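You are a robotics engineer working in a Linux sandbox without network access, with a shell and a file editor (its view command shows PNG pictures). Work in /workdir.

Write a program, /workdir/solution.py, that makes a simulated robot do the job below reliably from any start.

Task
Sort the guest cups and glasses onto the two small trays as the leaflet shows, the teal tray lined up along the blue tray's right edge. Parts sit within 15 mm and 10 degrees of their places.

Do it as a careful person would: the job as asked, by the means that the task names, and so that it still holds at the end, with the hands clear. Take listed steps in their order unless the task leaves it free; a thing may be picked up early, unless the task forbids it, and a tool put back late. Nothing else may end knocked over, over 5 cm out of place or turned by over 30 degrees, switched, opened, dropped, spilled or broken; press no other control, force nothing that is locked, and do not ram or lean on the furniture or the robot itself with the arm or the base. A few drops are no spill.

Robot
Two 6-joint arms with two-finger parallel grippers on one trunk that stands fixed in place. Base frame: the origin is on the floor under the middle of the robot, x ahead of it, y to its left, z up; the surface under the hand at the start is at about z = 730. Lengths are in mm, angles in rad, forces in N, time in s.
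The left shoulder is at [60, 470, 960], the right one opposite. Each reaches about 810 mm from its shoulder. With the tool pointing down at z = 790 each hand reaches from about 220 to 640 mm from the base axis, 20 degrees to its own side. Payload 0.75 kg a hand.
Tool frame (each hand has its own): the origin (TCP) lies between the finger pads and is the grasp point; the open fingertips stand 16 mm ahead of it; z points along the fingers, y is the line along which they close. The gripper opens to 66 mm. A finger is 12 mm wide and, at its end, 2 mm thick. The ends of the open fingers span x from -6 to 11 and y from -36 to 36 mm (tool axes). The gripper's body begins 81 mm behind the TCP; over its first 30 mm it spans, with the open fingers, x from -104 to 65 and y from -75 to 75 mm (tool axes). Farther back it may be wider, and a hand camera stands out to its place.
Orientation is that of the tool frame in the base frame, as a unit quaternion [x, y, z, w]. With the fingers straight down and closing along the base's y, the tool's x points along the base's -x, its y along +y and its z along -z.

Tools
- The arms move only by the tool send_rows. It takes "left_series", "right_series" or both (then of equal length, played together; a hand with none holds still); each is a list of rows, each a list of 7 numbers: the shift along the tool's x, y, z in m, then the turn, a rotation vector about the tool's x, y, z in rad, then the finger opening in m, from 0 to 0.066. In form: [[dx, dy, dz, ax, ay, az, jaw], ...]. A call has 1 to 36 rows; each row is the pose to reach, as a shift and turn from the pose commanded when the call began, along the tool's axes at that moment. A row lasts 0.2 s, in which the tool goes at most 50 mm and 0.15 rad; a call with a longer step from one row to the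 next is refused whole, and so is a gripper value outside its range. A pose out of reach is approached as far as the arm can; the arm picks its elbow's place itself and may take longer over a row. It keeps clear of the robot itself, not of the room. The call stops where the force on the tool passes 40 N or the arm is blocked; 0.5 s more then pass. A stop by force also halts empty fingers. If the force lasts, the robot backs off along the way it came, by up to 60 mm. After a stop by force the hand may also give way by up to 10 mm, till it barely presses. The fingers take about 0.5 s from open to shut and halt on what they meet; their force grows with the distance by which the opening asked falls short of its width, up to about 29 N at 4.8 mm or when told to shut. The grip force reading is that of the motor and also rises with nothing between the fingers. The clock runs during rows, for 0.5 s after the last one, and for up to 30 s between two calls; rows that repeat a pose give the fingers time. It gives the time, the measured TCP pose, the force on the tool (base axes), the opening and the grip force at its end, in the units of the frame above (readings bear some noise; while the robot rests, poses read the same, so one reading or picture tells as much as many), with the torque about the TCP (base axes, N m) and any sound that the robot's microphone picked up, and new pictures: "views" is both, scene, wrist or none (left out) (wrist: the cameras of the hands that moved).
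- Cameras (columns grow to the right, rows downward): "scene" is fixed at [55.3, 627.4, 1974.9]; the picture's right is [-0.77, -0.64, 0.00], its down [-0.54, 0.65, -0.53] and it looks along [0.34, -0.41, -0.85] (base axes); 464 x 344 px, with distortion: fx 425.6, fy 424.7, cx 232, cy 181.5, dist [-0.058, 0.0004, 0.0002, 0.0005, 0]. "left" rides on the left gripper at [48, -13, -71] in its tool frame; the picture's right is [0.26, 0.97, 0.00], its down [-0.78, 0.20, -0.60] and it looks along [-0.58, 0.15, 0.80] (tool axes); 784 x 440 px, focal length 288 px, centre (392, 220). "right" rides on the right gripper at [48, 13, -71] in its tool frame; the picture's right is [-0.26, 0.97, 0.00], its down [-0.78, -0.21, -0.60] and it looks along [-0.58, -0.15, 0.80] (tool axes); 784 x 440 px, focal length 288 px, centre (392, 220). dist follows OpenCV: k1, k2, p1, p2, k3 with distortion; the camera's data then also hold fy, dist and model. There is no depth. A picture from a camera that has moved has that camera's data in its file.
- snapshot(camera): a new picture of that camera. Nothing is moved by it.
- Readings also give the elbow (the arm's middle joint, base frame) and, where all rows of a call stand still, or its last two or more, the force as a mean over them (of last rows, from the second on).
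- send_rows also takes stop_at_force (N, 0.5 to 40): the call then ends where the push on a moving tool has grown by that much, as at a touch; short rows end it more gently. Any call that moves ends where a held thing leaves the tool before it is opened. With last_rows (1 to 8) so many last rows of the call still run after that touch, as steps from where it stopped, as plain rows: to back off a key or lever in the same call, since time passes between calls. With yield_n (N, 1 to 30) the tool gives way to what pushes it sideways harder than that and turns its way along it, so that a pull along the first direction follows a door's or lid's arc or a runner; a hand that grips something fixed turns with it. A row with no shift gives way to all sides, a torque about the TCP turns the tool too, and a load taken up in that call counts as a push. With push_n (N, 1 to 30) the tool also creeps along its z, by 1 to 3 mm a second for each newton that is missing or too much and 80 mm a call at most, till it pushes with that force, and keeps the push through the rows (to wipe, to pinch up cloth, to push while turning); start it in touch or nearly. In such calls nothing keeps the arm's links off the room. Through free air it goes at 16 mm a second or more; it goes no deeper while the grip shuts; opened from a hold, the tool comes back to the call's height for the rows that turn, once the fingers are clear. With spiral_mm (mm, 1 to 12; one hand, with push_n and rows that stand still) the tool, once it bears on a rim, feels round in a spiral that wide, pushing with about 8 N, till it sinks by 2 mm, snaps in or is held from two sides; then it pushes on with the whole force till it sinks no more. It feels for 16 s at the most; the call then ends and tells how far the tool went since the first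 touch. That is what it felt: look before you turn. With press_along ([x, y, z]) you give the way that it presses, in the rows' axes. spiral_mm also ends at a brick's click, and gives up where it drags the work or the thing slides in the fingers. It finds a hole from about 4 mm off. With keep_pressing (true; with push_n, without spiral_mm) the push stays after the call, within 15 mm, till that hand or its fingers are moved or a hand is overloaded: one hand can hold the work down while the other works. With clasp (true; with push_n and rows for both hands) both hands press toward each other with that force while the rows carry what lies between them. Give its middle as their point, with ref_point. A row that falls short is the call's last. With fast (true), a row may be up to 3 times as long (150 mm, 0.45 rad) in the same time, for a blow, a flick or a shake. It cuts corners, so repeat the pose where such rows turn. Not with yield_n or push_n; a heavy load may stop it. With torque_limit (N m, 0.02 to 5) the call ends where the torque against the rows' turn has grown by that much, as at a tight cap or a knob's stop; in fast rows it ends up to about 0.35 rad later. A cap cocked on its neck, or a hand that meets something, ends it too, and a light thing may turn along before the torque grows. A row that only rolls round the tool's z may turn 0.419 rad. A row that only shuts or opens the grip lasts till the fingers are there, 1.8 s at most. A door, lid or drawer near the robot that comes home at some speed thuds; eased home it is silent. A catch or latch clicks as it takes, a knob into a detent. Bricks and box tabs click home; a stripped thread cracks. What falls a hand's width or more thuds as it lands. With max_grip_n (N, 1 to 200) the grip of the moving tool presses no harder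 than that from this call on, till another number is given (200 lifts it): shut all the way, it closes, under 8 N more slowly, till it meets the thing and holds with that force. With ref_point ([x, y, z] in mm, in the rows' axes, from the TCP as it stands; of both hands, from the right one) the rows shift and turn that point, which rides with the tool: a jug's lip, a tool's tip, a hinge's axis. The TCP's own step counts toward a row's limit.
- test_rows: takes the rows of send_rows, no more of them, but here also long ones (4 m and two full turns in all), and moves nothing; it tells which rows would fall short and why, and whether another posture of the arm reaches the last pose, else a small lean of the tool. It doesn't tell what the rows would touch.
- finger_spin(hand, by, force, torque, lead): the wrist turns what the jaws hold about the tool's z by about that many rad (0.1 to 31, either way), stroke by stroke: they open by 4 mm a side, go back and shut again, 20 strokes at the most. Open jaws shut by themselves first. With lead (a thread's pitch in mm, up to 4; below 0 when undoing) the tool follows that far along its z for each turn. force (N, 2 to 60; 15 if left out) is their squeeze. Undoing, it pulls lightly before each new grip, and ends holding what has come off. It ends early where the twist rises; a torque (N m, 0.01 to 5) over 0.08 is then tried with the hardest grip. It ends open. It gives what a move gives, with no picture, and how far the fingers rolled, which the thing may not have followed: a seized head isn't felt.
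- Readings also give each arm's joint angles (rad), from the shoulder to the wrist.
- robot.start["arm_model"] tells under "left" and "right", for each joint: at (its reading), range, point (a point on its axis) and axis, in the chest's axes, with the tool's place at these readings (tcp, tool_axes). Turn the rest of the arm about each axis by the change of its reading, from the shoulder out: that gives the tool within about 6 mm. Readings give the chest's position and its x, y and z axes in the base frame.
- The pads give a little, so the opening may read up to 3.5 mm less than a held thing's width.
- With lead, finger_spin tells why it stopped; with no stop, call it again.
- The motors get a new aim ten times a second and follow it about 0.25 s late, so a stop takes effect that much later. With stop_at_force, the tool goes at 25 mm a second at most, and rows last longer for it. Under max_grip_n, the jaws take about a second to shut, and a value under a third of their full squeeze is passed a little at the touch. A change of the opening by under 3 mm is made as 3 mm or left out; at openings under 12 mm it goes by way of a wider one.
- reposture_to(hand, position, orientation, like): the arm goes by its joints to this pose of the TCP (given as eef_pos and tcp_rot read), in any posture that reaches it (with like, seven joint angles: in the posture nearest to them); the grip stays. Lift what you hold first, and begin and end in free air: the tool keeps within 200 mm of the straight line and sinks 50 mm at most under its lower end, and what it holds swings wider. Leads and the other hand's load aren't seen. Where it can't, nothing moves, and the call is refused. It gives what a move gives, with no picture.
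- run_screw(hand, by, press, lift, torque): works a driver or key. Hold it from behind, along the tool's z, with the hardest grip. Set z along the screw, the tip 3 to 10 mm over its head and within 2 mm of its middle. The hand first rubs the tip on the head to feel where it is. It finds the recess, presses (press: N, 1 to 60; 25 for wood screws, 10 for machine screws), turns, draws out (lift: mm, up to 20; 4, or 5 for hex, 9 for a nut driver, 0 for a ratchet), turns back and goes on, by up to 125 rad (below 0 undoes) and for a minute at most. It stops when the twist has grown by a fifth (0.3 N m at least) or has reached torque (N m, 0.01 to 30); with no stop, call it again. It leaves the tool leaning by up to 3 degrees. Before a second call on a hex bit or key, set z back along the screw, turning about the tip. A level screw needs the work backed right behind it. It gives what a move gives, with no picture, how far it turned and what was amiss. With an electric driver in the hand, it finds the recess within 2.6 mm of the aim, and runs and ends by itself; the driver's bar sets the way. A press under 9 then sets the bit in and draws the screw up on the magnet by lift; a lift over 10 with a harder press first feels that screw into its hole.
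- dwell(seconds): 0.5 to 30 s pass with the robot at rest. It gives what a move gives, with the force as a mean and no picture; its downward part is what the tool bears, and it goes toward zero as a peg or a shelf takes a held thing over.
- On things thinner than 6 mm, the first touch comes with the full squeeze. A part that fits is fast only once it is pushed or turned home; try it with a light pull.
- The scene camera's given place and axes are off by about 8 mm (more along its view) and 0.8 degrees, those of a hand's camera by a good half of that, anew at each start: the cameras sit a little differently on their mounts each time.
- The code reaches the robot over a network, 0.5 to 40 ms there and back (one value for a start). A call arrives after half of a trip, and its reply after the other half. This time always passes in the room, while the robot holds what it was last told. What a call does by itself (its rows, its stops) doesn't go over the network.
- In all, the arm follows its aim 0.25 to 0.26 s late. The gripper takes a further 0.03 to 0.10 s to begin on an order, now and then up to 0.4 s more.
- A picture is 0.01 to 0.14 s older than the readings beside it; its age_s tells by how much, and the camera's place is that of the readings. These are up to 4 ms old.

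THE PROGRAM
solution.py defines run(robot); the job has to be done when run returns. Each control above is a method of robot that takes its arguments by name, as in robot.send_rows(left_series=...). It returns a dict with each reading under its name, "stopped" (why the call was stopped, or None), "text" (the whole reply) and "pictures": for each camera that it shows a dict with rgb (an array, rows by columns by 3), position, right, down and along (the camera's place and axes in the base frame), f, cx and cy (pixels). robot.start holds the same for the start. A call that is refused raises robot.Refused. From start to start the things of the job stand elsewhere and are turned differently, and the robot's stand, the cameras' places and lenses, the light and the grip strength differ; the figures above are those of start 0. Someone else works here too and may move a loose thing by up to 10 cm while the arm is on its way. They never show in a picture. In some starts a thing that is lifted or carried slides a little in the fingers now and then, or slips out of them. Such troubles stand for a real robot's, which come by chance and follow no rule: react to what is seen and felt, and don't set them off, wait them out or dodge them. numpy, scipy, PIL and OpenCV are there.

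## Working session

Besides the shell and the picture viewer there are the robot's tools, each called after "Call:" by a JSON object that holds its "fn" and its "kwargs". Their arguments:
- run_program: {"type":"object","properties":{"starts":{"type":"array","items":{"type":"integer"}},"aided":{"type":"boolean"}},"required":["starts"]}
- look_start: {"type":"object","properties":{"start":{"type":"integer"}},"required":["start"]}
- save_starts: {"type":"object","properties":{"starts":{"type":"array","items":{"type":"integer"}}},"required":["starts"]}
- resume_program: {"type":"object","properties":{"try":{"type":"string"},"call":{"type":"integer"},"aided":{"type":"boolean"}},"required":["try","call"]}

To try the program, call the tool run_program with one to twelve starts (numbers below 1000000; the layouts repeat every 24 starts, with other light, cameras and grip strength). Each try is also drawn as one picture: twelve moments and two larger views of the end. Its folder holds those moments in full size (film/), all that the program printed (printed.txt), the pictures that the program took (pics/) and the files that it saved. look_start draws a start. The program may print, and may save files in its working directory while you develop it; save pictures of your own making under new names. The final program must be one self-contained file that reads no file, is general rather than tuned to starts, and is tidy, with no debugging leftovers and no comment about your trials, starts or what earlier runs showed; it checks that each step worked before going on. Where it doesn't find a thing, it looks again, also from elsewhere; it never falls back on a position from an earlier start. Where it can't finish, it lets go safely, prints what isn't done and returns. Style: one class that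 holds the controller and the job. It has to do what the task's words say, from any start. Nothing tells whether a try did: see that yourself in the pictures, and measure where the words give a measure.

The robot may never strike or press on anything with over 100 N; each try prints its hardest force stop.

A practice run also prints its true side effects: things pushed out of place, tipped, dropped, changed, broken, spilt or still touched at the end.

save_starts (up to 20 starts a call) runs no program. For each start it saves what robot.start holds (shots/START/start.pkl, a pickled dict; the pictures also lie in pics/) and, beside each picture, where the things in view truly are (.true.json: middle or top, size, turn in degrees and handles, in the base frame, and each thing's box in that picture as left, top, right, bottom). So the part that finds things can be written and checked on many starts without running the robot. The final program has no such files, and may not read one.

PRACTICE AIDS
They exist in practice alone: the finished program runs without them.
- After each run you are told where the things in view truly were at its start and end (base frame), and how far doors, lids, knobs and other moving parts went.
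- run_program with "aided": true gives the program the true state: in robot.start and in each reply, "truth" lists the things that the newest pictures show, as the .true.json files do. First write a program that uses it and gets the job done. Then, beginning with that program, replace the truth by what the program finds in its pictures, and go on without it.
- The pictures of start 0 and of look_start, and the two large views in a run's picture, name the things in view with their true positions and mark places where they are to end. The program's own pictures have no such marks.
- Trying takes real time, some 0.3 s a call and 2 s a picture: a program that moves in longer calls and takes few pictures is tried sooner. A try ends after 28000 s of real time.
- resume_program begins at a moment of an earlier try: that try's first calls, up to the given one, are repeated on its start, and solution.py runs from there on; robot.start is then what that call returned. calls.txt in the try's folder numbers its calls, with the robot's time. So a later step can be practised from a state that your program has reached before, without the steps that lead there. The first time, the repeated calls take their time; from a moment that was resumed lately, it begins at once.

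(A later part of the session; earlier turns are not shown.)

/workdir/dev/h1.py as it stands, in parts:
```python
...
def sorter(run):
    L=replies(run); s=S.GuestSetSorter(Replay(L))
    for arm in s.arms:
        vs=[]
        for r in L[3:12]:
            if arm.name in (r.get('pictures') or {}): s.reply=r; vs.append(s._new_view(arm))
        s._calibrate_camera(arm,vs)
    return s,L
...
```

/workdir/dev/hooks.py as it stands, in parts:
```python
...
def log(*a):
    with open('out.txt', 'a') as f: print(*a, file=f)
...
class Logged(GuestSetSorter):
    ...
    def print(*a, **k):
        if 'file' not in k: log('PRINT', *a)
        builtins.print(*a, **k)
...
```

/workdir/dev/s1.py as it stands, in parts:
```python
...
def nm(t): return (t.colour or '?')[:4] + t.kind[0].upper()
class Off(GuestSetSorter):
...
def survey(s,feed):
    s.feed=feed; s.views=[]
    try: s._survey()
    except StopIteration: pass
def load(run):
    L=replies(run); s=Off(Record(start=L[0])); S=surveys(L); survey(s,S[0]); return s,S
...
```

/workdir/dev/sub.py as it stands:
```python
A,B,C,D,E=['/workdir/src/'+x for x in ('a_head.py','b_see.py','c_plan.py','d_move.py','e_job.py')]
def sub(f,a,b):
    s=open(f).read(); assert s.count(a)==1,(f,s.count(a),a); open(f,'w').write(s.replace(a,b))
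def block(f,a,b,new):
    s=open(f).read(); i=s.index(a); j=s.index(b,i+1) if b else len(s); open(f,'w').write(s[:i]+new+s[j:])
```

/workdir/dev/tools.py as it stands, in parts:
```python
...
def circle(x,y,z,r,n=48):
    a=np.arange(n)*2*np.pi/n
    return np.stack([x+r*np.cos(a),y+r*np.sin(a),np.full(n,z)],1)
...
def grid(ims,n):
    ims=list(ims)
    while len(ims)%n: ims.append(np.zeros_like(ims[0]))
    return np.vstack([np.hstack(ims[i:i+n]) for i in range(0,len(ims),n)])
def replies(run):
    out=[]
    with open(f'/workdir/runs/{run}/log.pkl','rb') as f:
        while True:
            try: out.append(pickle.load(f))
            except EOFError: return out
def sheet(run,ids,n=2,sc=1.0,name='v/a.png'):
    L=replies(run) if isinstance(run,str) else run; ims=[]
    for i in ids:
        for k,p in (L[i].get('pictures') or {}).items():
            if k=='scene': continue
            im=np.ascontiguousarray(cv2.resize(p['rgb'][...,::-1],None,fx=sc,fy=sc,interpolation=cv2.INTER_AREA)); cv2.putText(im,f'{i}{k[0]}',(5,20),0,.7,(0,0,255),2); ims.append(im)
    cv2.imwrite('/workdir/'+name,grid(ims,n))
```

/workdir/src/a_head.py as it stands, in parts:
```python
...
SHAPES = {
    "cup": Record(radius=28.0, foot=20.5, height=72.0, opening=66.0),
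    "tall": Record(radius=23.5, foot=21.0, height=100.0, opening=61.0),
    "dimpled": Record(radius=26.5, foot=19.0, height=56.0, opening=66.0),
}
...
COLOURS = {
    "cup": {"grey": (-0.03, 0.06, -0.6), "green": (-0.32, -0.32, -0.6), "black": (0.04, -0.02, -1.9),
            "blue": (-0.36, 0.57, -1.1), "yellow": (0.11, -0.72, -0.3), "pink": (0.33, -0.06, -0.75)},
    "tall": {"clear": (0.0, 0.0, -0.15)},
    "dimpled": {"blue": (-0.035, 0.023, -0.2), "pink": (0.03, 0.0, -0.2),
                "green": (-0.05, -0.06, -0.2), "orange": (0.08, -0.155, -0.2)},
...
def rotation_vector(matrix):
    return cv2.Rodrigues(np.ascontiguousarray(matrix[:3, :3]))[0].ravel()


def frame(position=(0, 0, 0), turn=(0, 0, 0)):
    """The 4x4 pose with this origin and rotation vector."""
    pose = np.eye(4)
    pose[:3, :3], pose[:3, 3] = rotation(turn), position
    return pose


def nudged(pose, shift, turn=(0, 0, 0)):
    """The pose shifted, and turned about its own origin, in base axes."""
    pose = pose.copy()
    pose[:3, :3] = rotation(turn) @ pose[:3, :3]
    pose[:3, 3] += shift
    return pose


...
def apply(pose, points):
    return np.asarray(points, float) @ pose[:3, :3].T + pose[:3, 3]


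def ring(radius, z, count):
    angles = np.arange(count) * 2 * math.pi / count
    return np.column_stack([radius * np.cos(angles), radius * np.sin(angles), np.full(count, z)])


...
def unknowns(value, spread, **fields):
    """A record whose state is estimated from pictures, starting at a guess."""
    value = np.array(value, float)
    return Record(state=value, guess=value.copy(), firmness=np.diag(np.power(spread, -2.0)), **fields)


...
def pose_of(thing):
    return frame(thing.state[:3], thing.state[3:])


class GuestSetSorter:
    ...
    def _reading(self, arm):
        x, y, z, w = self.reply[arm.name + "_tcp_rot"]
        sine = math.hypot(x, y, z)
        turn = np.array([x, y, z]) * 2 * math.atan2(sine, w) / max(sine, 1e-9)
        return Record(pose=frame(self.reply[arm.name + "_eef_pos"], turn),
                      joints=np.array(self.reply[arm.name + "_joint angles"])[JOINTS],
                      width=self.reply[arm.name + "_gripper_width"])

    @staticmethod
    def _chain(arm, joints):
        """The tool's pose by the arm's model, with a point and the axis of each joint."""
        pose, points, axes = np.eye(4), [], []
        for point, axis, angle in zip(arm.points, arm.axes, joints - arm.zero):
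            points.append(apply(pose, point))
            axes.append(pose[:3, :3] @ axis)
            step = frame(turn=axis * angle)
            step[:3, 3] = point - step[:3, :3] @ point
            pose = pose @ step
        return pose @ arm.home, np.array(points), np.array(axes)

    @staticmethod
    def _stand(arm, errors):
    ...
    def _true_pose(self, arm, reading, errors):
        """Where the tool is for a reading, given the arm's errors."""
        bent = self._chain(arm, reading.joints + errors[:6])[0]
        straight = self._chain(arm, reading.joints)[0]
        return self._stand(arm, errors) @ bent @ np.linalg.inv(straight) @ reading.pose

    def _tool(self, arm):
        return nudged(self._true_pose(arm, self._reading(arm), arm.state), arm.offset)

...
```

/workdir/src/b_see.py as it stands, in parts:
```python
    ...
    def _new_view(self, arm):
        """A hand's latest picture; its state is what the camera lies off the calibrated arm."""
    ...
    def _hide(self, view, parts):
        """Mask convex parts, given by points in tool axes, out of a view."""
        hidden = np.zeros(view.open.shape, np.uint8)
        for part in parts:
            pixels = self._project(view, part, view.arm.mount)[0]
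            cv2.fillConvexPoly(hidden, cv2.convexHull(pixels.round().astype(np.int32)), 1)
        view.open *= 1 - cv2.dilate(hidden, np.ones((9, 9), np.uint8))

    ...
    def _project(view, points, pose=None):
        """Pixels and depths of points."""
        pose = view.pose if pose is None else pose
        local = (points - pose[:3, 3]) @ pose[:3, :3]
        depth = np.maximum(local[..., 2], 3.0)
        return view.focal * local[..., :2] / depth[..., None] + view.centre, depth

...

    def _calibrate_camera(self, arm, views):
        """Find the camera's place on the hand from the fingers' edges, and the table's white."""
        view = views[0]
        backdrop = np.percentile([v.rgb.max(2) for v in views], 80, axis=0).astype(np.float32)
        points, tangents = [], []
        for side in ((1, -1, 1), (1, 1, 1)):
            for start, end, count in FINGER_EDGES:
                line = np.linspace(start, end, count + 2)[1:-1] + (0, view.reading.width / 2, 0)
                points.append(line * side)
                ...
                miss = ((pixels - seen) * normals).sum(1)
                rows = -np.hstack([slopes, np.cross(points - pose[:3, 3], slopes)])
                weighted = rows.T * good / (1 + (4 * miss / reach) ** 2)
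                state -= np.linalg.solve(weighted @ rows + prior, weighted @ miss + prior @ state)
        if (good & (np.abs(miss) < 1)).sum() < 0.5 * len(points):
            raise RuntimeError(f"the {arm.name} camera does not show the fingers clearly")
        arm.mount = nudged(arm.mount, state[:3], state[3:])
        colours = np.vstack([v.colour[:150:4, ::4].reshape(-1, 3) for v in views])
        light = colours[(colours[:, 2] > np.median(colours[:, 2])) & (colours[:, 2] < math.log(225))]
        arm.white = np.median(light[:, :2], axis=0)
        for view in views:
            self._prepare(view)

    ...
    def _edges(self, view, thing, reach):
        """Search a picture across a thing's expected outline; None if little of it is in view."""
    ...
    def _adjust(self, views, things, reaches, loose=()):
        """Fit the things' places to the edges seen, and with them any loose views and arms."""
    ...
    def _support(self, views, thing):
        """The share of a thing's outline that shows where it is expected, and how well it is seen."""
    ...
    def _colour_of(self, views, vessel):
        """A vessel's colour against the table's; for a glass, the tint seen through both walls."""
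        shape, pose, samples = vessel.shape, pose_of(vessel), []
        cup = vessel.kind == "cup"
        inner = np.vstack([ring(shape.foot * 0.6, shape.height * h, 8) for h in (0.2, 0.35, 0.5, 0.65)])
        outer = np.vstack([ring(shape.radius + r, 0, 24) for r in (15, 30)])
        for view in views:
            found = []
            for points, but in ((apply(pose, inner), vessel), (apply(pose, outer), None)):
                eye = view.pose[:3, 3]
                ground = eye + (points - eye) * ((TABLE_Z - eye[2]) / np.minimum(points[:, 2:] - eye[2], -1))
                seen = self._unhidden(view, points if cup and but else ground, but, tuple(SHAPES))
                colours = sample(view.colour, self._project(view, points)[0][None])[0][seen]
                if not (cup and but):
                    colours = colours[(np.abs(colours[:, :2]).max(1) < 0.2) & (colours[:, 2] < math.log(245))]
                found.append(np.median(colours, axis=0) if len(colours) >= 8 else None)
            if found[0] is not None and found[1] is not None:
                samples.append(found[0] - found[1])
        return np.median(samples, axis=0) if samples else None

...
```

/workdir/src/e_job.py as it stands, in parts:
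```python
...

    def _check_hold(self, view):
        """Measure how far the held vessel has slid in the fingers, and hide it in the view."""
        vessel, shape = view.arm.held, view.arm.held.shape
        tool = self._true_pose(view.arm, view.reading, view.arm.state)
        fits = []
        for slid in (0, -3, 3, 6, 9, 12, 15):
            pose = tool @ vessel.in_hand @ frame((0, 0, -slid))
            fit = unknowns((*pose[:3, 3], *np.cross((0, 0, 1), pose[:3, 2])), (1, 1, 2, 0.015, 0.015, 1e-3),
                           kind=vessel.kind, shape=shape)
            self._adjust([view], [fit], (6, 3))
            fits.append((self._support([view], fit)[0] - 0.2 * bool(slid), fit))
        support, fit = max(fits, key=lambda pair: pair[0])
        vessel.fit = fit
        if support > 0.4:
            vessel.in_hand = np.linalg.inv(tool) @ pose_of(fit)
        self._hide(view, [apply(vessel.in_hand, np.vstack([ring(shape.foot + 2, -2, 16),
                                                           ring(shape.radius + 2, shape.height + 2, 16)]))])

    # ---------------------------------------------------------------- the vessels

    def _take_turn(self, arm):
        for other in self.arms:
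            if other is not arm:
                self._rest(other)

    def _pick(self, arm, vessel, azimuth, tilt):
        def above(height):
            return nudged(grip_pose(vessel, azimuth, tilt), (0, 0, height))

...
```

View /workdir/v/a.png

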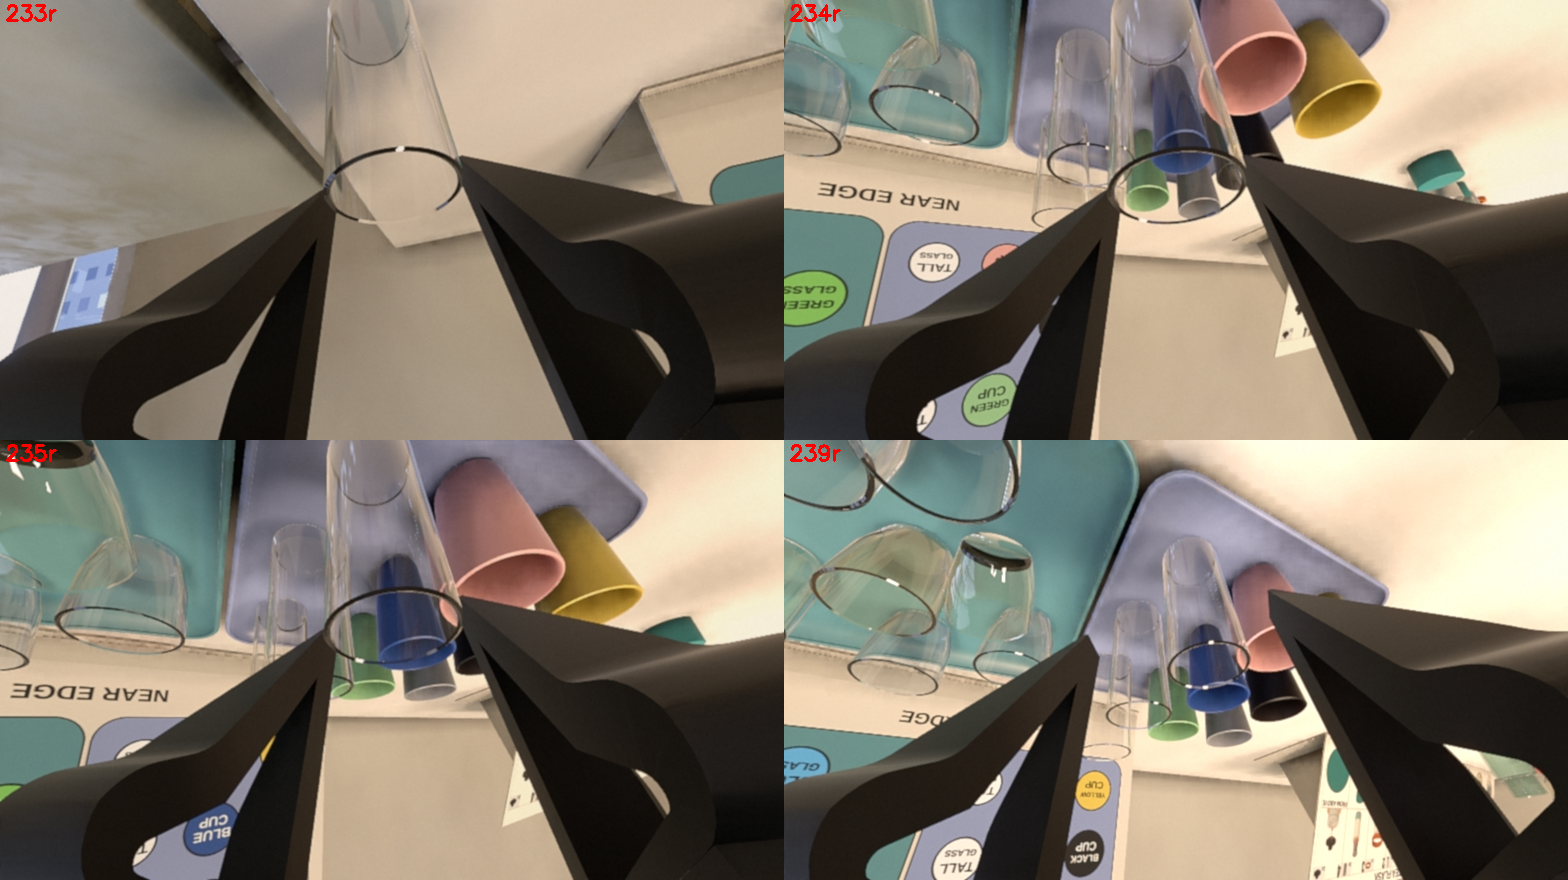

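```bash
cd /workdir && export OMP_NUM_THREADS=1 && cat dev/h1.py; grep -n -B14 -A3 "STOP" runs/015_start88/out.txt | cut -c1-200 | head -24; grep -A1 "^SURVEY" runs/015_start88/out.txt | cut -c1-400 | head -9
```

```text
"""replay in-hand fits of a recorded run"""
import sys,re; sys.path.insert(0,'/workdir/dev'); sys.path.insert(0,'/workdir')
from tools import *
import solution as S, types
np.set_printoptions(suppress=True,linewidth=200)
class Replay:
    class Refused(Exception): pass
    def __init__(s,L): s.L=L; s.start=L[0]
def sorter(run):
    L=replies(run); s=S.GuestSetSorter(Replay(L))
    for arm in s.arms:
        vs=[]
        for r in L[3:12]:
            if arm.name in (r.get('pictures') or {}): s.reply=r; vs.append(s._new_view(arm))
        s._calibrate_camera(arm,vs)
    return s,L
if __name__=='__main__':
  for run in sys.argv[1:]:
    s,L=sorter(run); last=None; R=[]
    for l in open(f'/workdir/runs/{run}/out.txt'):
        m=re.match(r'PICK #\d+ (\w+) \[.*\] (\w+) az (\S+) tilt (\S+)',l)
        if m: name,arm,tilt=m[1],s.arms[m[2]=='right'],float(m[4]); first=True; kind={'C':'cup','T':'tall','D':'dimpled'}[name[-1]]
        m=re.match(r'\s+#(\d+)',l)
        if m: last=int(m[1])
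        if l.strip().startswith('hold'):
            n=[float(x) for x in re.findall(r'-?\d+\.?\d*',l)]
            s.reply=L[last]; T=s._tool(arm); sh=S.SHAPES[kind]
            if first:
                v=S.standing((0,0,0),0,1,1,kind=kind,shape=sh); P=np.linalg.inv(T)@S.frame(); 
                P[:3,3]=np.subtract(n[2:5],n[5:8])-P[:3,2]*sh.height; v.in_hand=P; first=False; out=[]; R.append((name,tilt,last,out))
            arm.held=v; view=s._new_view(arm); old=v.in_hand.copy(); op=view.open.copy()
            f0=S.unknowns((*(T@old)[:3,3],*np.cross((0,0,1),(T@old)[:3,2])),[1]*6,kind=kind,shape=sh); b=s._support([view],f0)[0]
            s._check_hold(view); view.open=op; F=np.linalg.inv(T)@S.pose_of(v.fit)
            top=lambda P:S.apply(P,(0,0,sh.height))
            out.append('%.2f>%.2f%s %s %.0f'%(b,s._support([view],v.fit)[0],'*' if (old!=v.in_hand).any() else ' ',(top(F)-top(old)).round().astype(int),np.degrees(np.cross(old[:3,2],F[:3,2]))[1]))
            arm.held=None
    for r in R: print(*r[:3],' | '.join(r[3]))
113-  #73 t198 l [529  16 875] err [ 0.9  2.  -1.4] [ 0.4  0.  -0.1] F [-2  2 -1] w 65.9
114-     see [ 0.7 -0.5  0.2] [-0.2 -0.2  0. ] *pinkD 0.80/1.00 d1.4
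115-PLACED pinkD [ 1.3 -0.8]
116-PICK #73 cleaT [598.4 459.1] left az 30 tilt 39
117-  #74 t203 l [540 425 875] err [ 2.4 -2.3  2.1] [-0.3 -0.5 -0.3] F [ 4 -2  0] w 61.0
118-     see [ 0.2 -0.3 -0.1] [-0.1  0.1 -0.1] *cleaT 0.82/1.00 d0.2
119-  #75 t206 l [596 458 857] err [-0.7 -1.1 -1.2] [-0.4  0.2  0.3] F [ 1  1 -3] w 61.0
120-     see [ 0.3 -0.1 -1. ] [-0.  0. -0.] *cleaT 0.75/1.00 d0.4
121-  #76 t208 l [596 458 822] err [-0.6 -0.1  0.1] [ 0.1  0.1 -0.2] F [ 2 -1  0] w 61.0
122-  #77 grip 0 -> 45.4 16.6 [595.8 458.1 822.7]
123-PUT #77 [620.6  60.9] az -40
124-  #78 t212 l [596 458 848] err [-0.3  0.5 -1.3] [ 0.4  0.1 -0.1] F [ 3  0 -3] w 45.4
125-     hold 0.77/0.42 rim [-6.7  0.  -5.3] d [-0.1  0.1 -1.2] dturn [-0.  -0.4  0. ]
126-     see [0. 0. 0.] [0. 0. 0.] 
127:  #80 STOP the arm stopped short: stopped in row 9 (left hand): the held thing left the tool; the commanded pose is now the measured one | stopped in row 9 (left hand): the held thing left the too
128-PRINT Looking again: the arm stopped short: stopped in row 9 (left hand): the held thing left the tool; the commanded pose is now the measured one
129-  #81 grip 66.0 -> 65.9 0.0 [598.6 377.6 908.8]
130-  #82 t221 l [ 290  370 1000] err [0.  0.9 0.9] [-0.1 -0.4  0.3] F [ 5 -1  2] w 65.9
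SURVEY #11 16 10s [[534.6, 127.8, 5.0], [502.4, -141.5, -1.8], [754.3, -5.0, -4.2]]
    pinkD(414,314)0.87 greeD(514,410)0.80 blueD(599,317)0.78 cleaT(598,459)0.74 cleaT(509,-355)0.68 greyC(515,322)0.68 greeC(352,424)0.65 blueC(773,386)0.63 pinkD(331,-369)0.62 blacC(607,-322)0.62 blueD(681,-449)0.61 cleaT(597,-442)0.60 yellC(752,272)0.59 greeD(510,-441)0.58 oranD(726,-338)0.57 pinkC(426,-343)0.54
--
SURVEY #91 16 5s [[533.5, 126.9, 5.1], [555.6, -112.7, 4.8], [754.3, -5.0, -4.2]]
    pinkD(592,-36)0.00 greeD(513,409)0.00 blueD(598,317)0.00 cleaT(508,-355)0.00 greyC(609,207)0.00 greeC(616,134)0.00 blueC(534,125)0.00 pinkD(331,-370)0.00 blacC(607,-323)0.00 blueD(680,-450)0.00 cleaT(596,-442)0.00 yellC(751,271)0.00 greeD(509,-441)0.00 oranD(726,-339)0.00 pinkC(425,-344)0.00 cleaT(599,419)0.77
--
SURVEY #242 16 5s [[534.6, 127.4, 4.9], [556.4, -112.8, 4.6], [754.3, -5.0, -4.2]]
    pinkD(593,-35)0.00 greeD(509,-44)0.00 blueD(474,-119)0.00 cleaT(540,53)0.00 greyC(611,207)0.00 greeC(617,134)0.00 blueC(535,126)0.00 pinkD(521,-190)0.00 blacC(528,200)0.00 cleaT(462,44)0.00 yellC(447,192)0.00 greeD(509,-441)0.00 oranD(555,-113)0.00 pinkC(458,121)0.00 cleaT(624,57)0.00 blueD(736,-443)0.73
--
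```

```bash
cd /workdir && export OMP_NUM_THREADS=1 && python3 - <<'P'
import sys; sys.path.insert(0,'/workdir/dev')
from tools import *
L=replies('015_start72')
sheet(L,[3,5,7],2,0.7)
for i in (3,5,7):
    for k,p in L[i]['pictures'].items(): print(i,k,np.percentile(p['rgb'][:150,:,1],[10,50,75,90]))
P
```

```text
3 right [ 83. 193. 236. 255.]
3 left [ 75. 250. 255. 255.]
5 right [127. 184. 233. 240.]
5 left [148. 215. 231. 242.]
7 right [ 71. 160. 212. 224.]
7 left [188. 251. 255. 255.]
```

View /workdir/v/a.png

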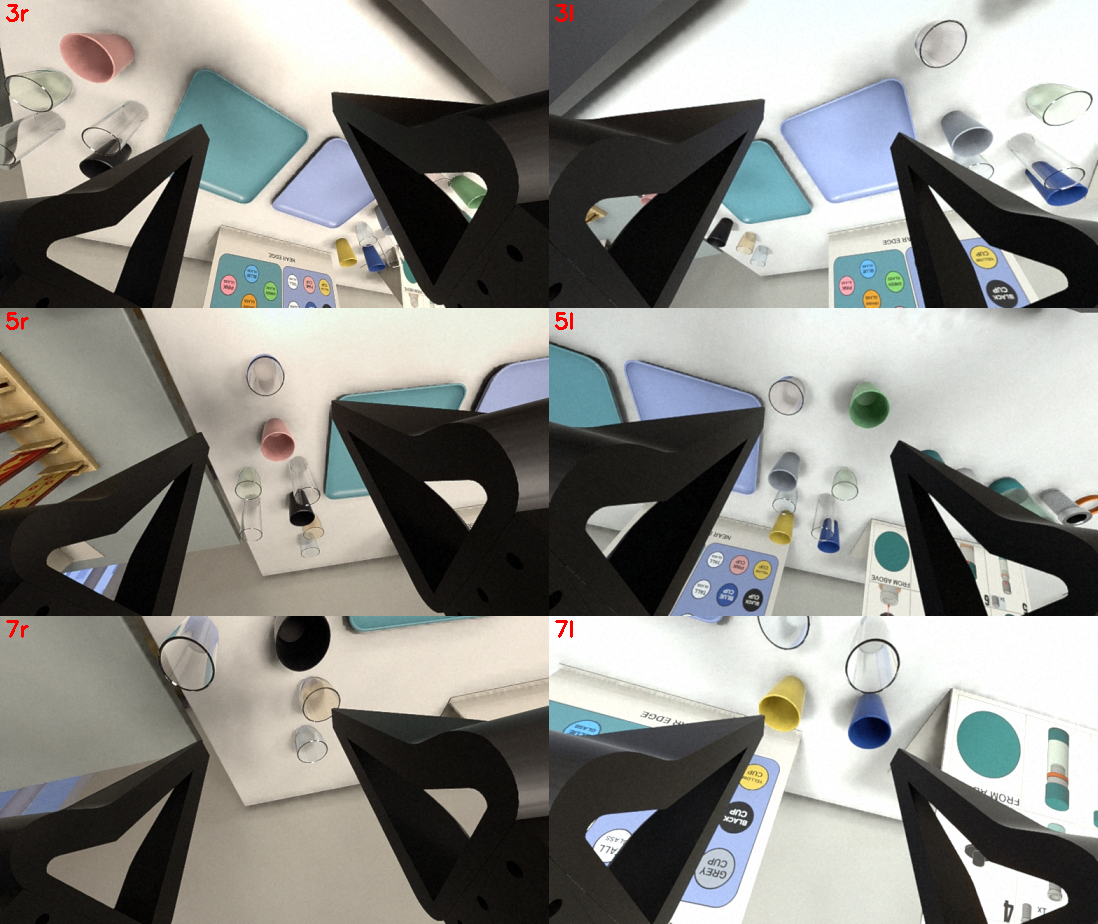

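```bash
cd /workdir && export OMP_NUM_THREADS=1 && python3 - <<'P'
import re,glob,numpy as np
for d in sorted(glob.glob('runs/01[125]_*')):
    o=[];n=0
    for l in open(d+'/out.txt'):
        m=re.match(r'PICK (#\d+) (\w+).*tilt (\S+)',l)
        if m: n+=1; who='%d:%s t%s'%(n,m[2],m[3]); k=0
        if l.strip().startswith('hold'):
            k+=1; x=[float(x) for x in re.findall(r'-?\d+\.?\d*',l)]
            if np.linalg.norm(x[5:8])>3.5: o.append('%s look%d %+.0f'%(who,k,np.linalg.norm(x[5:8])*np.sign(x[7])))
        if l.startswith('PRINT Look'): o.append('[%d %s]'%(n,'DROP' if 'left the tool' in l else 'moved'))
    if o: print(d[5:],'; '.join(o))
P
```

```text
011_start26 1:blueC t50 look2 -4; 10:greeD t12 look3 +9
011_start30 1:pinkD t39 look3 +5
011_start39 [6 DROP]
011_start44 [9 moved]
011_start52 [1 moved]
011_start71 [3 moved]
012_start39 14:blacC t0 look2 -4
012_start45 13:pinkD t0 look1 +9
012_start51 [0 moved]; 2:cleaT t45 look1 +4; 14:blueC t50 look1 +6
012_start58 [6 moved]; 15:blueD t50 look1 +6
015_start108 [2 moved]; 13:greeD t22 look2 +8
015_start114 9:cleaT t0 look2 +4
015_start119 14:yellC t31 look3 -6
015_start72 [0 moved]
015_start88 [5 DROP]; [17 moved]
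015_start89 [5 moved]
015_start91 9:greeD t31 look2 +6; 17:greeD t12 look2 -5
015_start98 17:cleaT t31 look2 +16; [17 moved]
```

```bash
cd /workdir && export OMP_NUM_THREADS=1 && cat > dev/h2.py <<'P'
import sys; sys.path.insert(0,'/workdir/dev')
from h1 import *
s,L=sorter('015_start98'); arm=s.arms[1]; sh=S.SHAPES['tall']; ims=[]
for k in (233,234):
    s.reply=L[k]; T=s._tool(arm); P=np.linalg.inv(T)@S.frame(); P[:3,3]=np.array([-2.8,-.7,-5.5])-P[:3,2]*sh.height
    view=s._new_view(arm); o=[]
    for slid in range(0,25,3):
        pose=T@P@S.frame((0,0,-slid))
        fit=S.unknowns((*pose[:3,3],*np.cross((0,0,1),pose[:3,2])),(1,1,2,.015,.015,1e-3),kind='tall',shape=sh); b=s._support([view],fit)[0]
        s._adjust([view],[fit],(6,3)); o.append('%d:%.2f>%.2f%s'%(slid,b,s._support([view],fit)[0],(S.apply(np.linalg.inv(T)@S.pose_of(fit),(0,0,100))).round().astype(int)))
        if slid==15:
            im=cv2.resize(view.rgb[110:260,300:500,::-1].astype(np.uint8),None,fx=4,fy=4,interpolation=cv2.INTER_CUBIC)
            for p in s._project(view,S.apply(S.pose_of(fit),S.ring(22.5,100,40)))[0]: cv2.circle(im,tuple(((p-[300,110]+.5)*4).astype(int)),2,(0,0,255),-1)
            for p in s._edges(view,fit,3).pixels: cv2.circle(im,tuple(((p-[300,110]+.5)*4).astype(int)),2,(0,255,0),-1)
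            ims.append(im)
    print(k,*o)
cv2.imwrite('v/a.png',np.hstack(ims))
P
python3 dev/h2.py
```

```text
233 0:0.11>0.04[-3  0 -5] 3:0.08>0.24[-1  0 -2] 6:0.04>0.21[-1  0 -2] 9:0.00>0.00[2 0 2] 12:0.04>0.23[5 1 6] 15:0.23>0.52[5 0 9] 18:0.04>0.59[5 0 9] 21:0.06>0.07[ 7  1 12] 24:0.12>0.15[10  0 16]
234 0:0.18>0.37[-4  1 -5] 3:0.27>0.30[-2 -1 -3] 6:0.08>0.04[ 0 -1 -1] 9:0.04>0.24[ 1 -1  2] 12:0.00>0.54[5 2 7] 15:0.37>0.64[5 2 7] 18:0.11>0.44[6 0 8] 21:0.29>0.23[ 8  1 13] 24:0.26>0.32[ 9  1 16]
```

View /workdir/v/a.png

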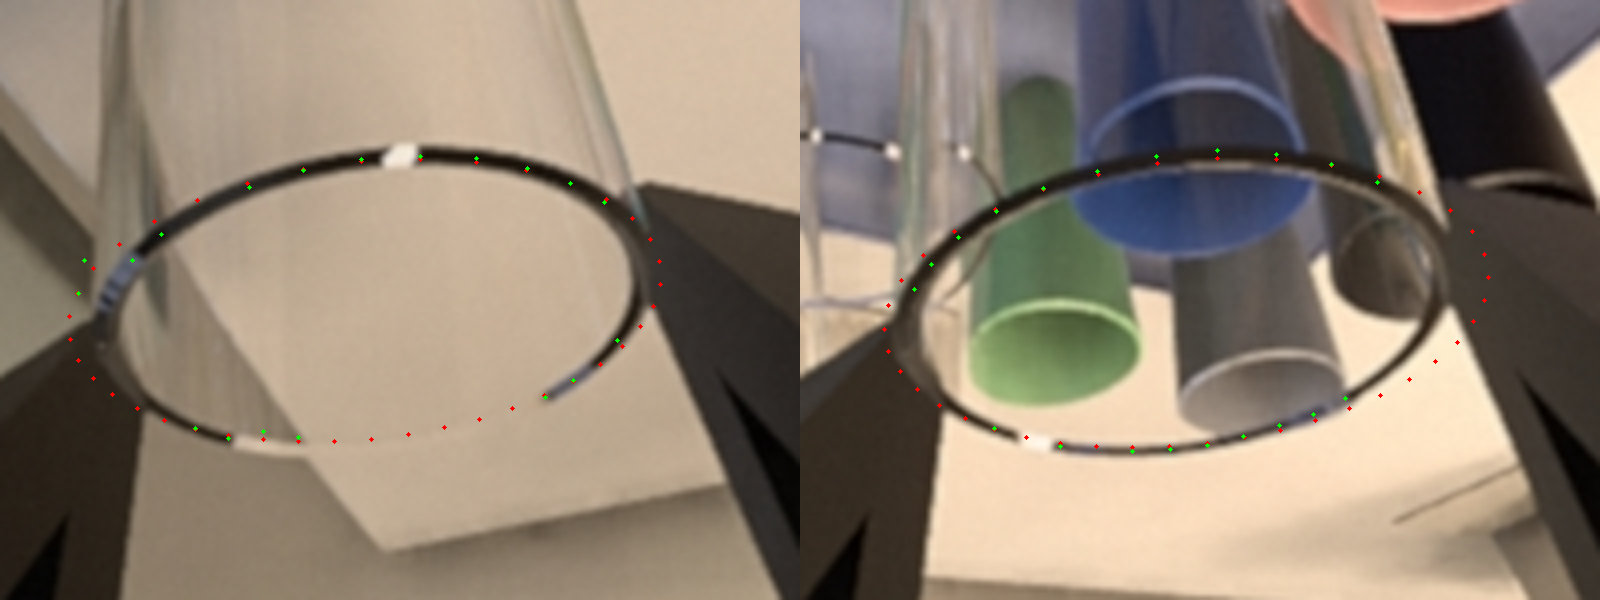

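```bash
cd /workdir && export OMP_NUM_THREADS=1 && cat > dev/h3.py <<'P'
import sys; sys.path.insert(0,'/workdir/dev')
from h1 import *
def holds(run):
    for l in open(f'/workdir/runs/{run}/out.txt'):
        m=re.match(r'PICK #\d+ (\w+) \[.*\] (\w+) az (\S+) tilt (\S+)',l)
        if m: name,arm,tilt=m[1],int(m[2]=='right'),float(m[4]); k=0
        m=re.match(r'\s+#(\d+)',l)
        if m: last=int(m[1])
        if l.strip().startswith('hold'):
            n=[float(x) for x in re.findall(r'-?\d+\.?\d*',l)]; k+=1
            yield Record(name=name,arm=arm,tilt=tilt,call=last,k=k,rim=np.array(n[2:5]),d=np.array(n[5:8]),kind={'C':'cup','T':'tall','D':'dimpled'}[name[-1]])
if __name__=='__main__':
  ims=[]
  for run,want in (('015_start98',lambda h:h.kind=='tall' and h.k==1),('015_start108',lambda h:h.k==2 and h.d[2]>4 or h.k==1 and h.name=='greeD'),('012_start45',lambda h:h.d[2]>4)):
    s,L=sorter(run)
    for h in filter(want,holds(run)):
        arm=s.arms[h.arm]; sh=S.SHAPES[h.kind]; s.reply=L[h.call]; T=s._tool(arm); view=s._new_view(arm)
        P=S.frame(S.apply(T,h.rim)); x0=310 if h.arm else 270
        im=cv2.resize(view.rgb[110:300,x0:x0+200,::-1].astype(np.uint8),None,fx=2,fy=2,interpolation=cv2.INTER_CUBIC)
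        for p in s._project(view,S.apply(P,S.ring(sh.radius-1,0,40)))[0]: cv2.circle(im,tuple(((p-[x0,110]+.5)*2).astype(int)),2,(0,0,255),-1)
        cv2.putText(im,'%d t%d w%.1f %s'%(h.call,h.tilt,view.reading.width,h.rim),(5,20),0,.5,(0,0,255),2); ims.append(im)
  cv2.imwrite('v/a.png',grid(ims,4))
P
sed -i 's/^import solution as S, types/import solution as S, types\nRecord=S.Record/' dev/h1.py; python3 dev/h3.py
```

```text
(no output)
```

View /workdir/v/a.png

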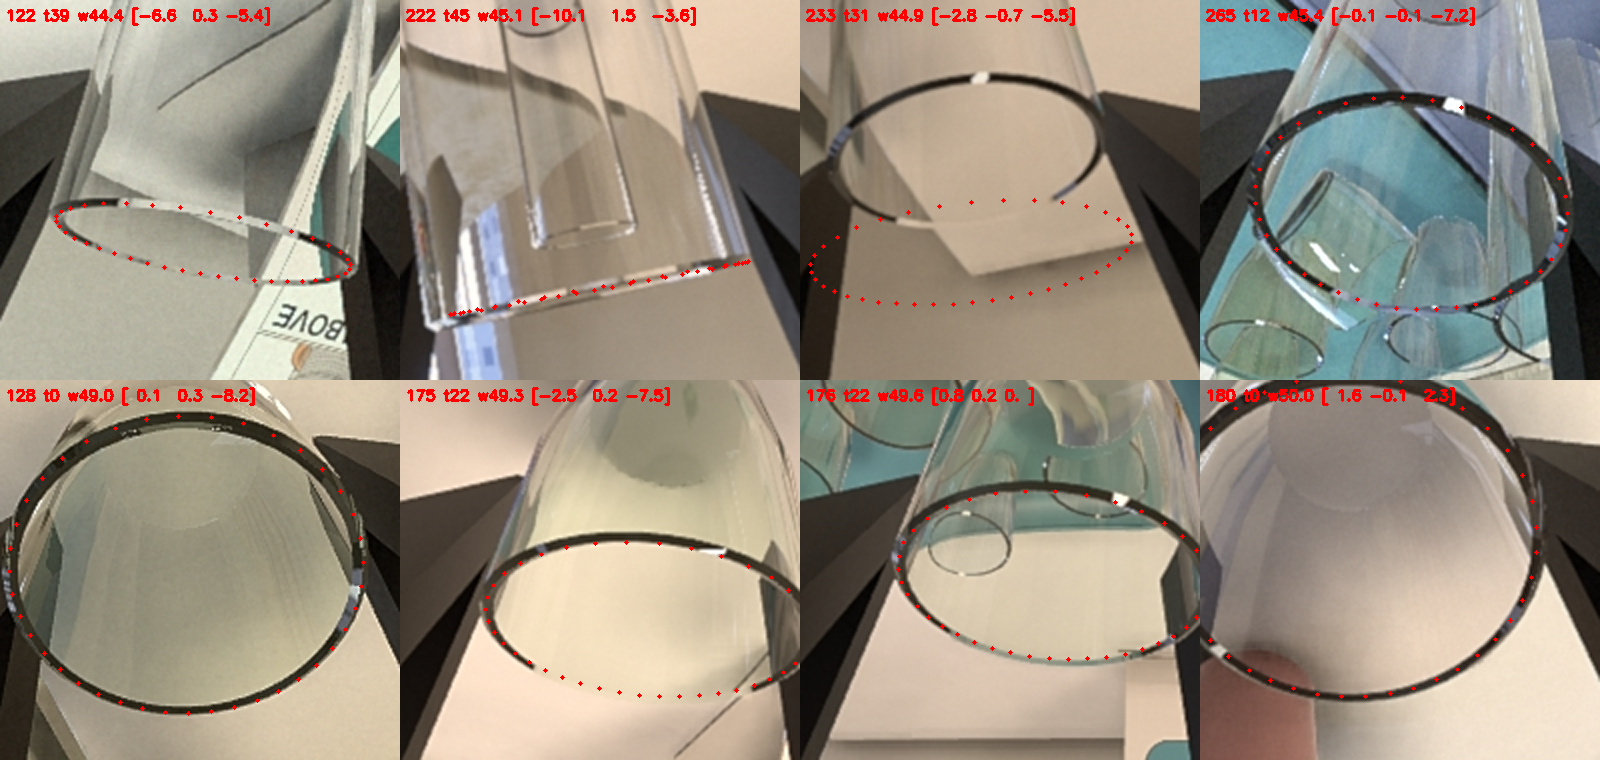

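```bash
cd /workdir && export OMP_NUM_THREADS=1 && cat > dev/h2.py <<'P'
import sys; sys.path.insert(0,'/workdir/dev')
from h1 import *
import itertools
s,L=sorter('015_start98'); arm=s.arms[1]; sh=S.SHAPES['tall']
for k in (233,234,235):
    s.reply=L[k]; T=s._tool(arm); view=s._new_view(arm); o=[]
    for x,z,a in itertools.product((-4,0,4),(9,13,17,21),(-.2,0,.2)):
        pose=S.frame(S.apply(T,(x,0,z)),T[:3,1]*a)@S.frame((0,0,-1))
        fit=S.unknowns((*pose[:3,3],*S.rotation_vector(pose)),(5,5,5,.15,.15,1e-3),kind='tall',shape=Record(radius=23.5,height=1.))
        s._adjust([view],[fit],(8,5,3,3)); F=S.pose_of(fit)
        o.append((round(s._support([view],fit)[0],2),*S.apply(np.linalg.inv(T)@F,(0,0,1)).round(1),*np.degrees(F[:2,2]).round(1)))
    print(k,T[:3,2].round(2)); print(np.array(sorted(o)[::-1][:3]))
P
python3 dev/h2.py
```

```text
233 [ 0.53 -0.01 -0.85]
[[ 0.7  0.4 -0.1 16.4 -4.2  2.1]
 [ 0.7  0.2 -0.2 16.8 -4.6  2. ]
 [ 0.7  0.1 -0.2 16.9 -4.7  2.1]]
234 [ 0.37  0.38 -0.85]
[[ 0.97  1.3   0.1  15.1  -5.1  -0.8 ]
 [ 0.97  1.2   0.1  15.2  -5.1  -0.9 ]
 [ 0.97  1.2   0.1  15.2  -5.2  -0.9 ]]
235 [ 0.36  0.39 -0.85]
[[ 0.86  0.8  -0.1  15.8  -5.2  -1.4 ]
 [ 0.86  0.1  -0.3  17.1  -5.7  -2.1 ]
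 [ 0.83  0.2  -0.3  17.1  -5.7  -2.  ]]
```

```bash
cd /workdir && export OMP_NUM_THREADS=1 && cat > dev/h4.py <<'P'
"""offline: wide in-hand search, table of nominal vs best support"""
import sys; sys.path.insert(0,'/workdir/dev')
from h3 import *
import pickle
rows=[]
for run in sys.argv[1:]:
    try: s,L=sorter(run)
    except Exception as e: print(run,e); continue
    for h in holds(run):
        arm=s.arms[h.arm]; sh=S.SHAPES[h.kind]; s.reply=L[h.call]; T=s._tool(arm); view=s._new_view(arm)
        if h.k==1: rim0=h.rim-h.d
        fwd=np.cross(T[:3,1],(0,0,1))
        def fit(down,side,sg=(1,1,2,.015,.015,1e-3)):
            p=S.apply(T,rim0)+side*fwd-(0,0,down+sh.height); f=S.unknowns((*p,0,0,0),sg,kind=h.kind,shape=sh)
            if sg[0]>1:
                lever=np.eye(6); lever[:3,3:]=np.cross(np.eye(3),(0,0,sh.height)).T; f.firmness=lever.T@f.firmness@lever
            s._adjust([view],[f],(6,3)); d=S.apply(S.pose_of(f),(0,0,sh.height))-S.apply(T,rim0)
            return (s._support([view],f)[0],-d[2],d@fwd,np.degrees(np.linalg.norm(f.state[3:5])))
        a=fit(0,0); W=[]
        if a[0]<.7: W=[fit(d,t,(2,2,2,.03,.03,1e-3)) for d in range(0,25,3) for t in range(-12,13,4) if abs(t)<=.6*d+1]
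        rows.append((run,h.call,h.name,h.tilt,h.k,a,W))
pickle.dump(rows,open('v/h4.pkl','wb'))
P
time python3 dev/h4.py 015_start98 015_start108 015_start91 015_start119 015_start114 015_start88 012_start45 012_start51 012_start58 012_start39 015_start80 015_start86
cat > dev/h5.py <<'P'
import pickle,numpy as np
rows=pickle.load(open('v/h4.pkl','rb'))
import collections
D=collections.defaultdict(list)
for r in rows: D[(r[2][-1],r[3])].append(r[5][0])
for k in sorted(D): print(k,len(D[k]),np.percentile(D[k],[0,10,50]).round(2),end='; ')
print()
for run,call,name,tilt,k,a,W in rows:
    if W:
        b=max(W); near=max([a]+[w for w in W if np.hypot(w[1],w[2])<3.5])
        if b[0]>near[0]+.1: print(run[9:],call,name,int(tilt),k,'nom %.2f near %.2f best %.2f'%(a[0],near[0],b[0]),np.round(b[1:]))
P
python3 dev/h5.py
```

```text
('C', 0.0) 66 [0.46 0.55 0.7 ]; ('C', 12.0) 48 [0.55 0.62 0.76]; ('C', 22.0) 60 [0.52 0.66 0.85]; ('C', 31.0) 18 [0.2  0.4  0.74]; ('C', 39.0) 27 [0.23 0.36 0.87]; ('C', 45.0) 21 [0.23 0.38 0.79]; ('C', 50.0) 15 [0.   0.03 0.8 ]; ('D', 0.0) 54 [0.04 0.73 0.88]; ('D', 12.0) 18 [0.04 0.39 0.73]; ('D', 22.0) 30 [0.2  0.43 0.6 ]; ('D', 31.0) 66 [0.11 0.5  0.69]; ('D', 39.0) 42 [0.41 0.47 0.65]; ('D', 45.0) 21 [0.24 0.37 0.58]; ('D', 50.0) 15 [0.   0.2  0.55]; ('D', 54.0) 9 [0.   0.   0.41]; ('T', 0.0) 3 [0.67 0.68 0.73]; ('T', 12.0) 3 [0.69 0.7  0.73]; ('T', 22.0) 15 [0.56 0.6  0.81]; ('T', 31.0) 39 [0.04 0.4  0.63]; ('T', 39.0) 37 [0.32 0.41 0.64]; ('T', 45.0) 15 [0.   0.41 0.7 ]; ('T', 50.0) 3 [0.46 0.46 0.49]; 
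98 233 cleaT 31 1 nom 0.04 near 0.12 best 0.66 [21.  9.  3.]
98 234 cleaT 31 2 nom 0.37 near 0.37 best 0.97 [19.  7.  4.]
98 235 cleaT 31 3 nom 0.32 near 0.46 best 0.86 [20.  9.  5.]
108 176 greeD 22 2 nom 0.20 near 0.25 best 1.00 [10.  1.  3.]
108 177 greeD 22 3 nom 0.29 near 0.29 best 0.80 [ 8. -1.  2.]
91 32 greeC 22 3 nom 0.70 near 0.70 best 0.97 [-3. -2.  1.]
91 128 greeD 31 2 nom 0.11 near 0.33 best 1.00 [ 5. -2.  1.]
91 129 greeD 31 3 nom 0.11 near 0.36 best 0.65 [7. 3. 1.]
91 230 greeD 12 2 nom 0.04 near 0.17 best 0.48 [23. -1.  2.]
91 231 greeD 12 3 nom 0.04 near 0.04 best 0.38 [ 6. -3.  1.]
88 45 blueC 45 3 nom 0.38 near 0.41 best 0.53 [17.  7.  1.]
88 65 pinkD 50 1 nom 0.00 near 0.24 best 0.52 [ 7. -4.  3.]
45 170 blueD 54 2 nom 0.00 near 0.15 best 0.43 [12. -8.  2.]
45 180 pinkD 0 1 nom 0.04 near 0.15 best 0.97 [ 9. -1.  1.]
45 181 pinkD 0 2 nom 0.25 near 0.33 best 0.97 [ 9. -1.  1.]
45 182 pinkD 0 3 nom 0.25 near 0.25 best 1.00 [10. -1.  1.]
51 211 blueC 50 2 nom 0.00 near 0.00 best 0.75 [12.  5.  1.]
51 212 blueC 50 3 nom 0.00 near 0.00 best 0.53 [6. 1. 2.]
39 32 blueD 54 1 nom 0.37 near 0.37 best 0.47 [20. 12.  1.]
39 33 blueD 54 2 nom 0.00 near 0.00 best 0.27 [24.  5.  1.]
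39 34 blueD 54 3 nom 0.00 near 0.04 best 0.52 [14. -8.  1.]
39 205 pinkC 39 2 nom 0.63 near 0.63 best 0.86 [-2. -3.  2.]
real	0m47.991s
user	0m45.106s
sys	0m1.840s
```

```bash
cd /workdir && export OMP_NUM_THREADS=1 && python3 - <<'P'
import sys; sys.path.insert(0,'dev')
from sub import *
block(E,"    def _check_hold(self, view):","    # ---------------------------------------------------------------- the vessels",'''    def _check_hold(self, view):
        """Measure how the held vessel has slid in the fingers, and hide it in the view."""
        vessel, shape = view.arm.held, view.arm.held.shape
        tool = self._true_pose(view.arm, view.reading, view.arm.state)
        about_rim = np.eye(6)
        about_rim[:3, 3:] = np.cross(np.eye(3), (0, 0, shape.height)).T

        def fitted(down, ahead, spread):
            pose = nudged(tool @ vessel.in_hand, ahead * np.cross(tool[:3, 1], (0, 0, 1)) - (0, 0, down))
            fit = unknowns((*pose[:3, 3], *np.cross((0, 0, 1), pose[:3, 2])),
                           (spread, spread, 2, 0.015 * spread, 0.015 * spread, 1e-3), kind=vessel.kind, shape=shape)
            fit.firmness = about_rim.T @ fit.firmness @ about_rim
            self._adjust([view], [fit], (6, 3))
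            fit.support = self._support([view], fit)[0]
            return fit

        fit = fitted(0, 0, 1)
        if fit.support < 0.65:
            slid = max((fitted(down, ahead, 2) for down in range(-9, 25, 3) for ahead in range(-12, 13, 4)),
                       key=lambda fit: fit.support)
            fit = slid if slid.support > max(0.6, fit.support + 0.2) else fit
        vessel.fit = fit
        if fit.support > 0.4:
            vessel.in_hand = np.linalg.inv(tool) @ pose_of(fit)
        self._hide(view, [apply(vessel.in_hand, np.vstack([ring(shape.foot + 2, -2, 16),
                                                           ring(shape.radius + 2, shape.height + 2, 16)]))])

''')
sub(B,'''        light = colours[(colours[:, 2] > np.median(colours[:, 2])) & (colours[:, 2] < math.log(225))]
        arm.white = np.median(light[:, :2], axis=0)
''','''        colours = colours[self._unclipped(colours)]
        arm.white = np.median(colours[colours[:, 2] >= np.median(colours[:, 2]), :2], axis=0)
''')
sub(B,'''    def _calibrate_camera(self''','''    @staticmethod
    def _unclipped(colours, white=0.0):
        """Which of these colours have no channel so bright that the camera clips it."""
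        return colours[:, 2] + np.maximum((colours[:, :2] + white).max(1), 0) < math.log(250)

    def _calibrate_camera(self''')
sub(B,"(np.abs(colours[:, :2]).max(1) < 0.2) & (colours[:, 2] < math.log(245))]","(np.abs(colours[:, :2]).max(1) < 0.2) & self._unclipped(colours, view.arm.white)]")
P
cat > dev/s4.py <<'P'
"""offline: first survey of runs; colour margins"""
import sys,glob; sys.path.insert(0,'/workdir/dev')
from s1 import *
for run in sys.argv[1:]:
    with open(f'/workdir/runs/{run}/log.pkl','rb') as f: L=[pickle.load(f) for _ in range(12)]
    s=Off(Record(start=L[0])); survey(s,L[3:12]); o=[]
    for v in s.vessels:
        if v.kind=='tall': continue
        c=s._colour_of(s.views,v); sc=(0.3,0.3,1.2) if v.kind=='cup' else (.05,.06,1.)
        if c is None: o.append((-9,nm(v)+':None')); continue
        m={n:np.linalg.norm((c-r)/sc) for n,r in COLOURS[v.kind].items()}; mine=m.pop(v.colour)
        o.append((min(m.values())-mine,'%s:%.2f/%.2f'%(nm(v),mine,min(m.values()))))
    print(run[4:],len(s.vessels),'sat',[round(np.mean([(v.rgb[:150].max(2)>249).mean() for v in s.views if v.arm is a]),2).item() for a in s.arms],'minrate %.2f'%min(v.rating for v in s.vessels),'tray %.2f'%min(s._support(s.views,t)[0] for t in s.trays.values()),*[x[1] for x in sorted(o)[:3]])
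P
python3 dev/s4.py $(cd runs; ls -d 015_* 012_* 011_*)
```

```text
start26 16 sat [0.02, 0.0] minrate 0.58 tray 0.77 pinkD:0.67/0.91 greeD:0.46/1.09 pinkC:0.49/1.40
start30 16 sat [0.42, 0.25] minrate 0.56 tray 0.78 pinkC:0.39/1.04 blacC:0.16/0.99 blueD:0.18/1.23
start39 16 sat [0.08, 0.25] minrate 0.53 tray 0.75 pinkC:0.30/1.08 blacC:0.17/1.01 blueD:0.24/1.17
start44 16 sat [0.04, 0.0] minrate 0.52 tray 0.69 pinkD:0.62/1.02 greeD:0.58/1.00 blacC:0.08/1.07
start52 16 sat [0.24, 0.0] minrate 0.42 tray 0.74 blacC:0.12/1.09 blueD:0.17/1.18 blueD:0.15/1.23
start60 16 sat [0.02, 0.0] minrate 0.58 tray 0.80 greeC:0.35/1.27 blacC:0.09/1.11 pinkC:0.27/1.31
start66 16 sat [0.03, 0.02] minrate 0.53 tray 0.74 greeD:0.57/0.86 greyC:0.09/1.19 blacC:0.15/1.27
start71 16 sat [0.02, 0.0] minrate 0.63 tray 0.79 greyC:0.10/1.05 pinkC:0.27/1.28 greeC:0.29/1.40
start37 16 sat [0.22, 0.09] minrate 0.56 tray 0.80 pinkC:0.27/1.12 blacC:0.12/1.09 greeC:0.30/1.39
start39 16 sat [0.08, 0.25] minrate 0.54 tray 0.78 pinkC:0.31/1.07 blacC:0.19/1.00 blueD:0.28/1.13
start45 16 sat [0.18, 0.02] minrate 0.60 tray 0.75 blacC:0.17/1.05 pinkC:0.16/1.17 blueD:0.17/1.28
start49 16 sat [0.17, 0.0] minrate 0.52 tray 0.74 pinkC:0.26/1.15 blueD:0.20/1.21 greyC:0.05/1.10
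start51 16 sat [0.0, 0.0] minrate 0.51 tray 0.74 pinkD:0.58/1.07 greeD:0.47/1.15 greyC:0.07/1.09
start52 16 sat [0.24, 0.0] minrate 0.43 tray 0.72 blacC:0.11/1.09 blueD:0.18/1.18 blueD:0.15/1.23
start53 16 sat [0.02, 0.0] minrate 0.59 tray 0.77 pinkC:0.94/1.73 greyC:0.12/1.03 greeD:0.25/1.22
start55 16 sat [0.0, 0.0] minrate 0.54 tray 0.73 greeD:0.33/1.29 pinkC:0.21/1.23 blacC:0.04/1.11
start57 16 sat [0.11, 0.0] minrate 0.61 tray 0.76 blueD:0.26/1.15 blacC:0.11/1.04 blueD:0.19/1.18
start58 16 sat [0.01, 0.07] minrate 0.54 tray 0.73 pinkC:0.35/1.06 blacC:0.19/0.96 greyC:0.08/1.06
start108 16 sat [0.23, 0.01] minrate 0.59 tray 0.79 greeD:0.38/1.20 blacC:0.17/1.06 pinkC:0.42/1.33
start114 16 sat [0.06, 0.0] minrate 0.47 tray 0.76 greeD:0.53/0.96 pinkC:0.29/1.16 greyC:0.03/1.12
start119 16 sat [0.0, 0.0] minrate 0.54 tray 0.72 greyC:0.08/1.06 pinkC:0.24/1.27 blueD:0.17/1.21
start72 16 sat [0.28, 0.03] minrate 0.56 tray 0.77 pinkC:0.33/1.04 blacC:0.19/0.97 blueD:0.19/1.19
start80 16 sat [0.04, 0.02] minrate 0.52 tray 0.74 pinkC:0.27/1.11 blueD:0.26/1.12 blueD:0.23/1.14
start83 16 sat [0.16, 0.01] minrate 0.50 tray 0.73 blueD:0.23/1.16 greyC:0.10/1.05 blacC:0.07/1.10
start86 16 sat [0.0, 0.0] minrate 0.55 tray 0.77 greeD:0.27/1.23 greyC:0.09/1.05 pinkC:0.20/1.21
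start88 16 sat [0.01, 0.0] minrate 0.57 tray 0.72 pinkC:0.20/1.13 blueD:0.26/1.22 greyC:0.04/1.10
start89 16 sat [0.01, 0.08] minrate 0.59 tray 0.79 greeD:0.48/1.17 blueD:0.25/1.14 greyC:0.12/1.03
start91 16 sat [0.22, 0.08] minrate 0.64 tray 0.83 pinkD:0.40/1.13 greeD:0.34/1.21 blacC:0.15/1.03
start94 16 sat [0.13, 0.04] minrate 0.53 tray 0.76 pinkD:0.33/1.18 greeD:0.32/1.18 pinkC:0.21/1.16
start98 16 sat [0.12, 0.13] minrate 0.54 tray 0.73 pinkD:0.50/1.02 greeD:0.34/1.17 blacC:0.15/1.02
```

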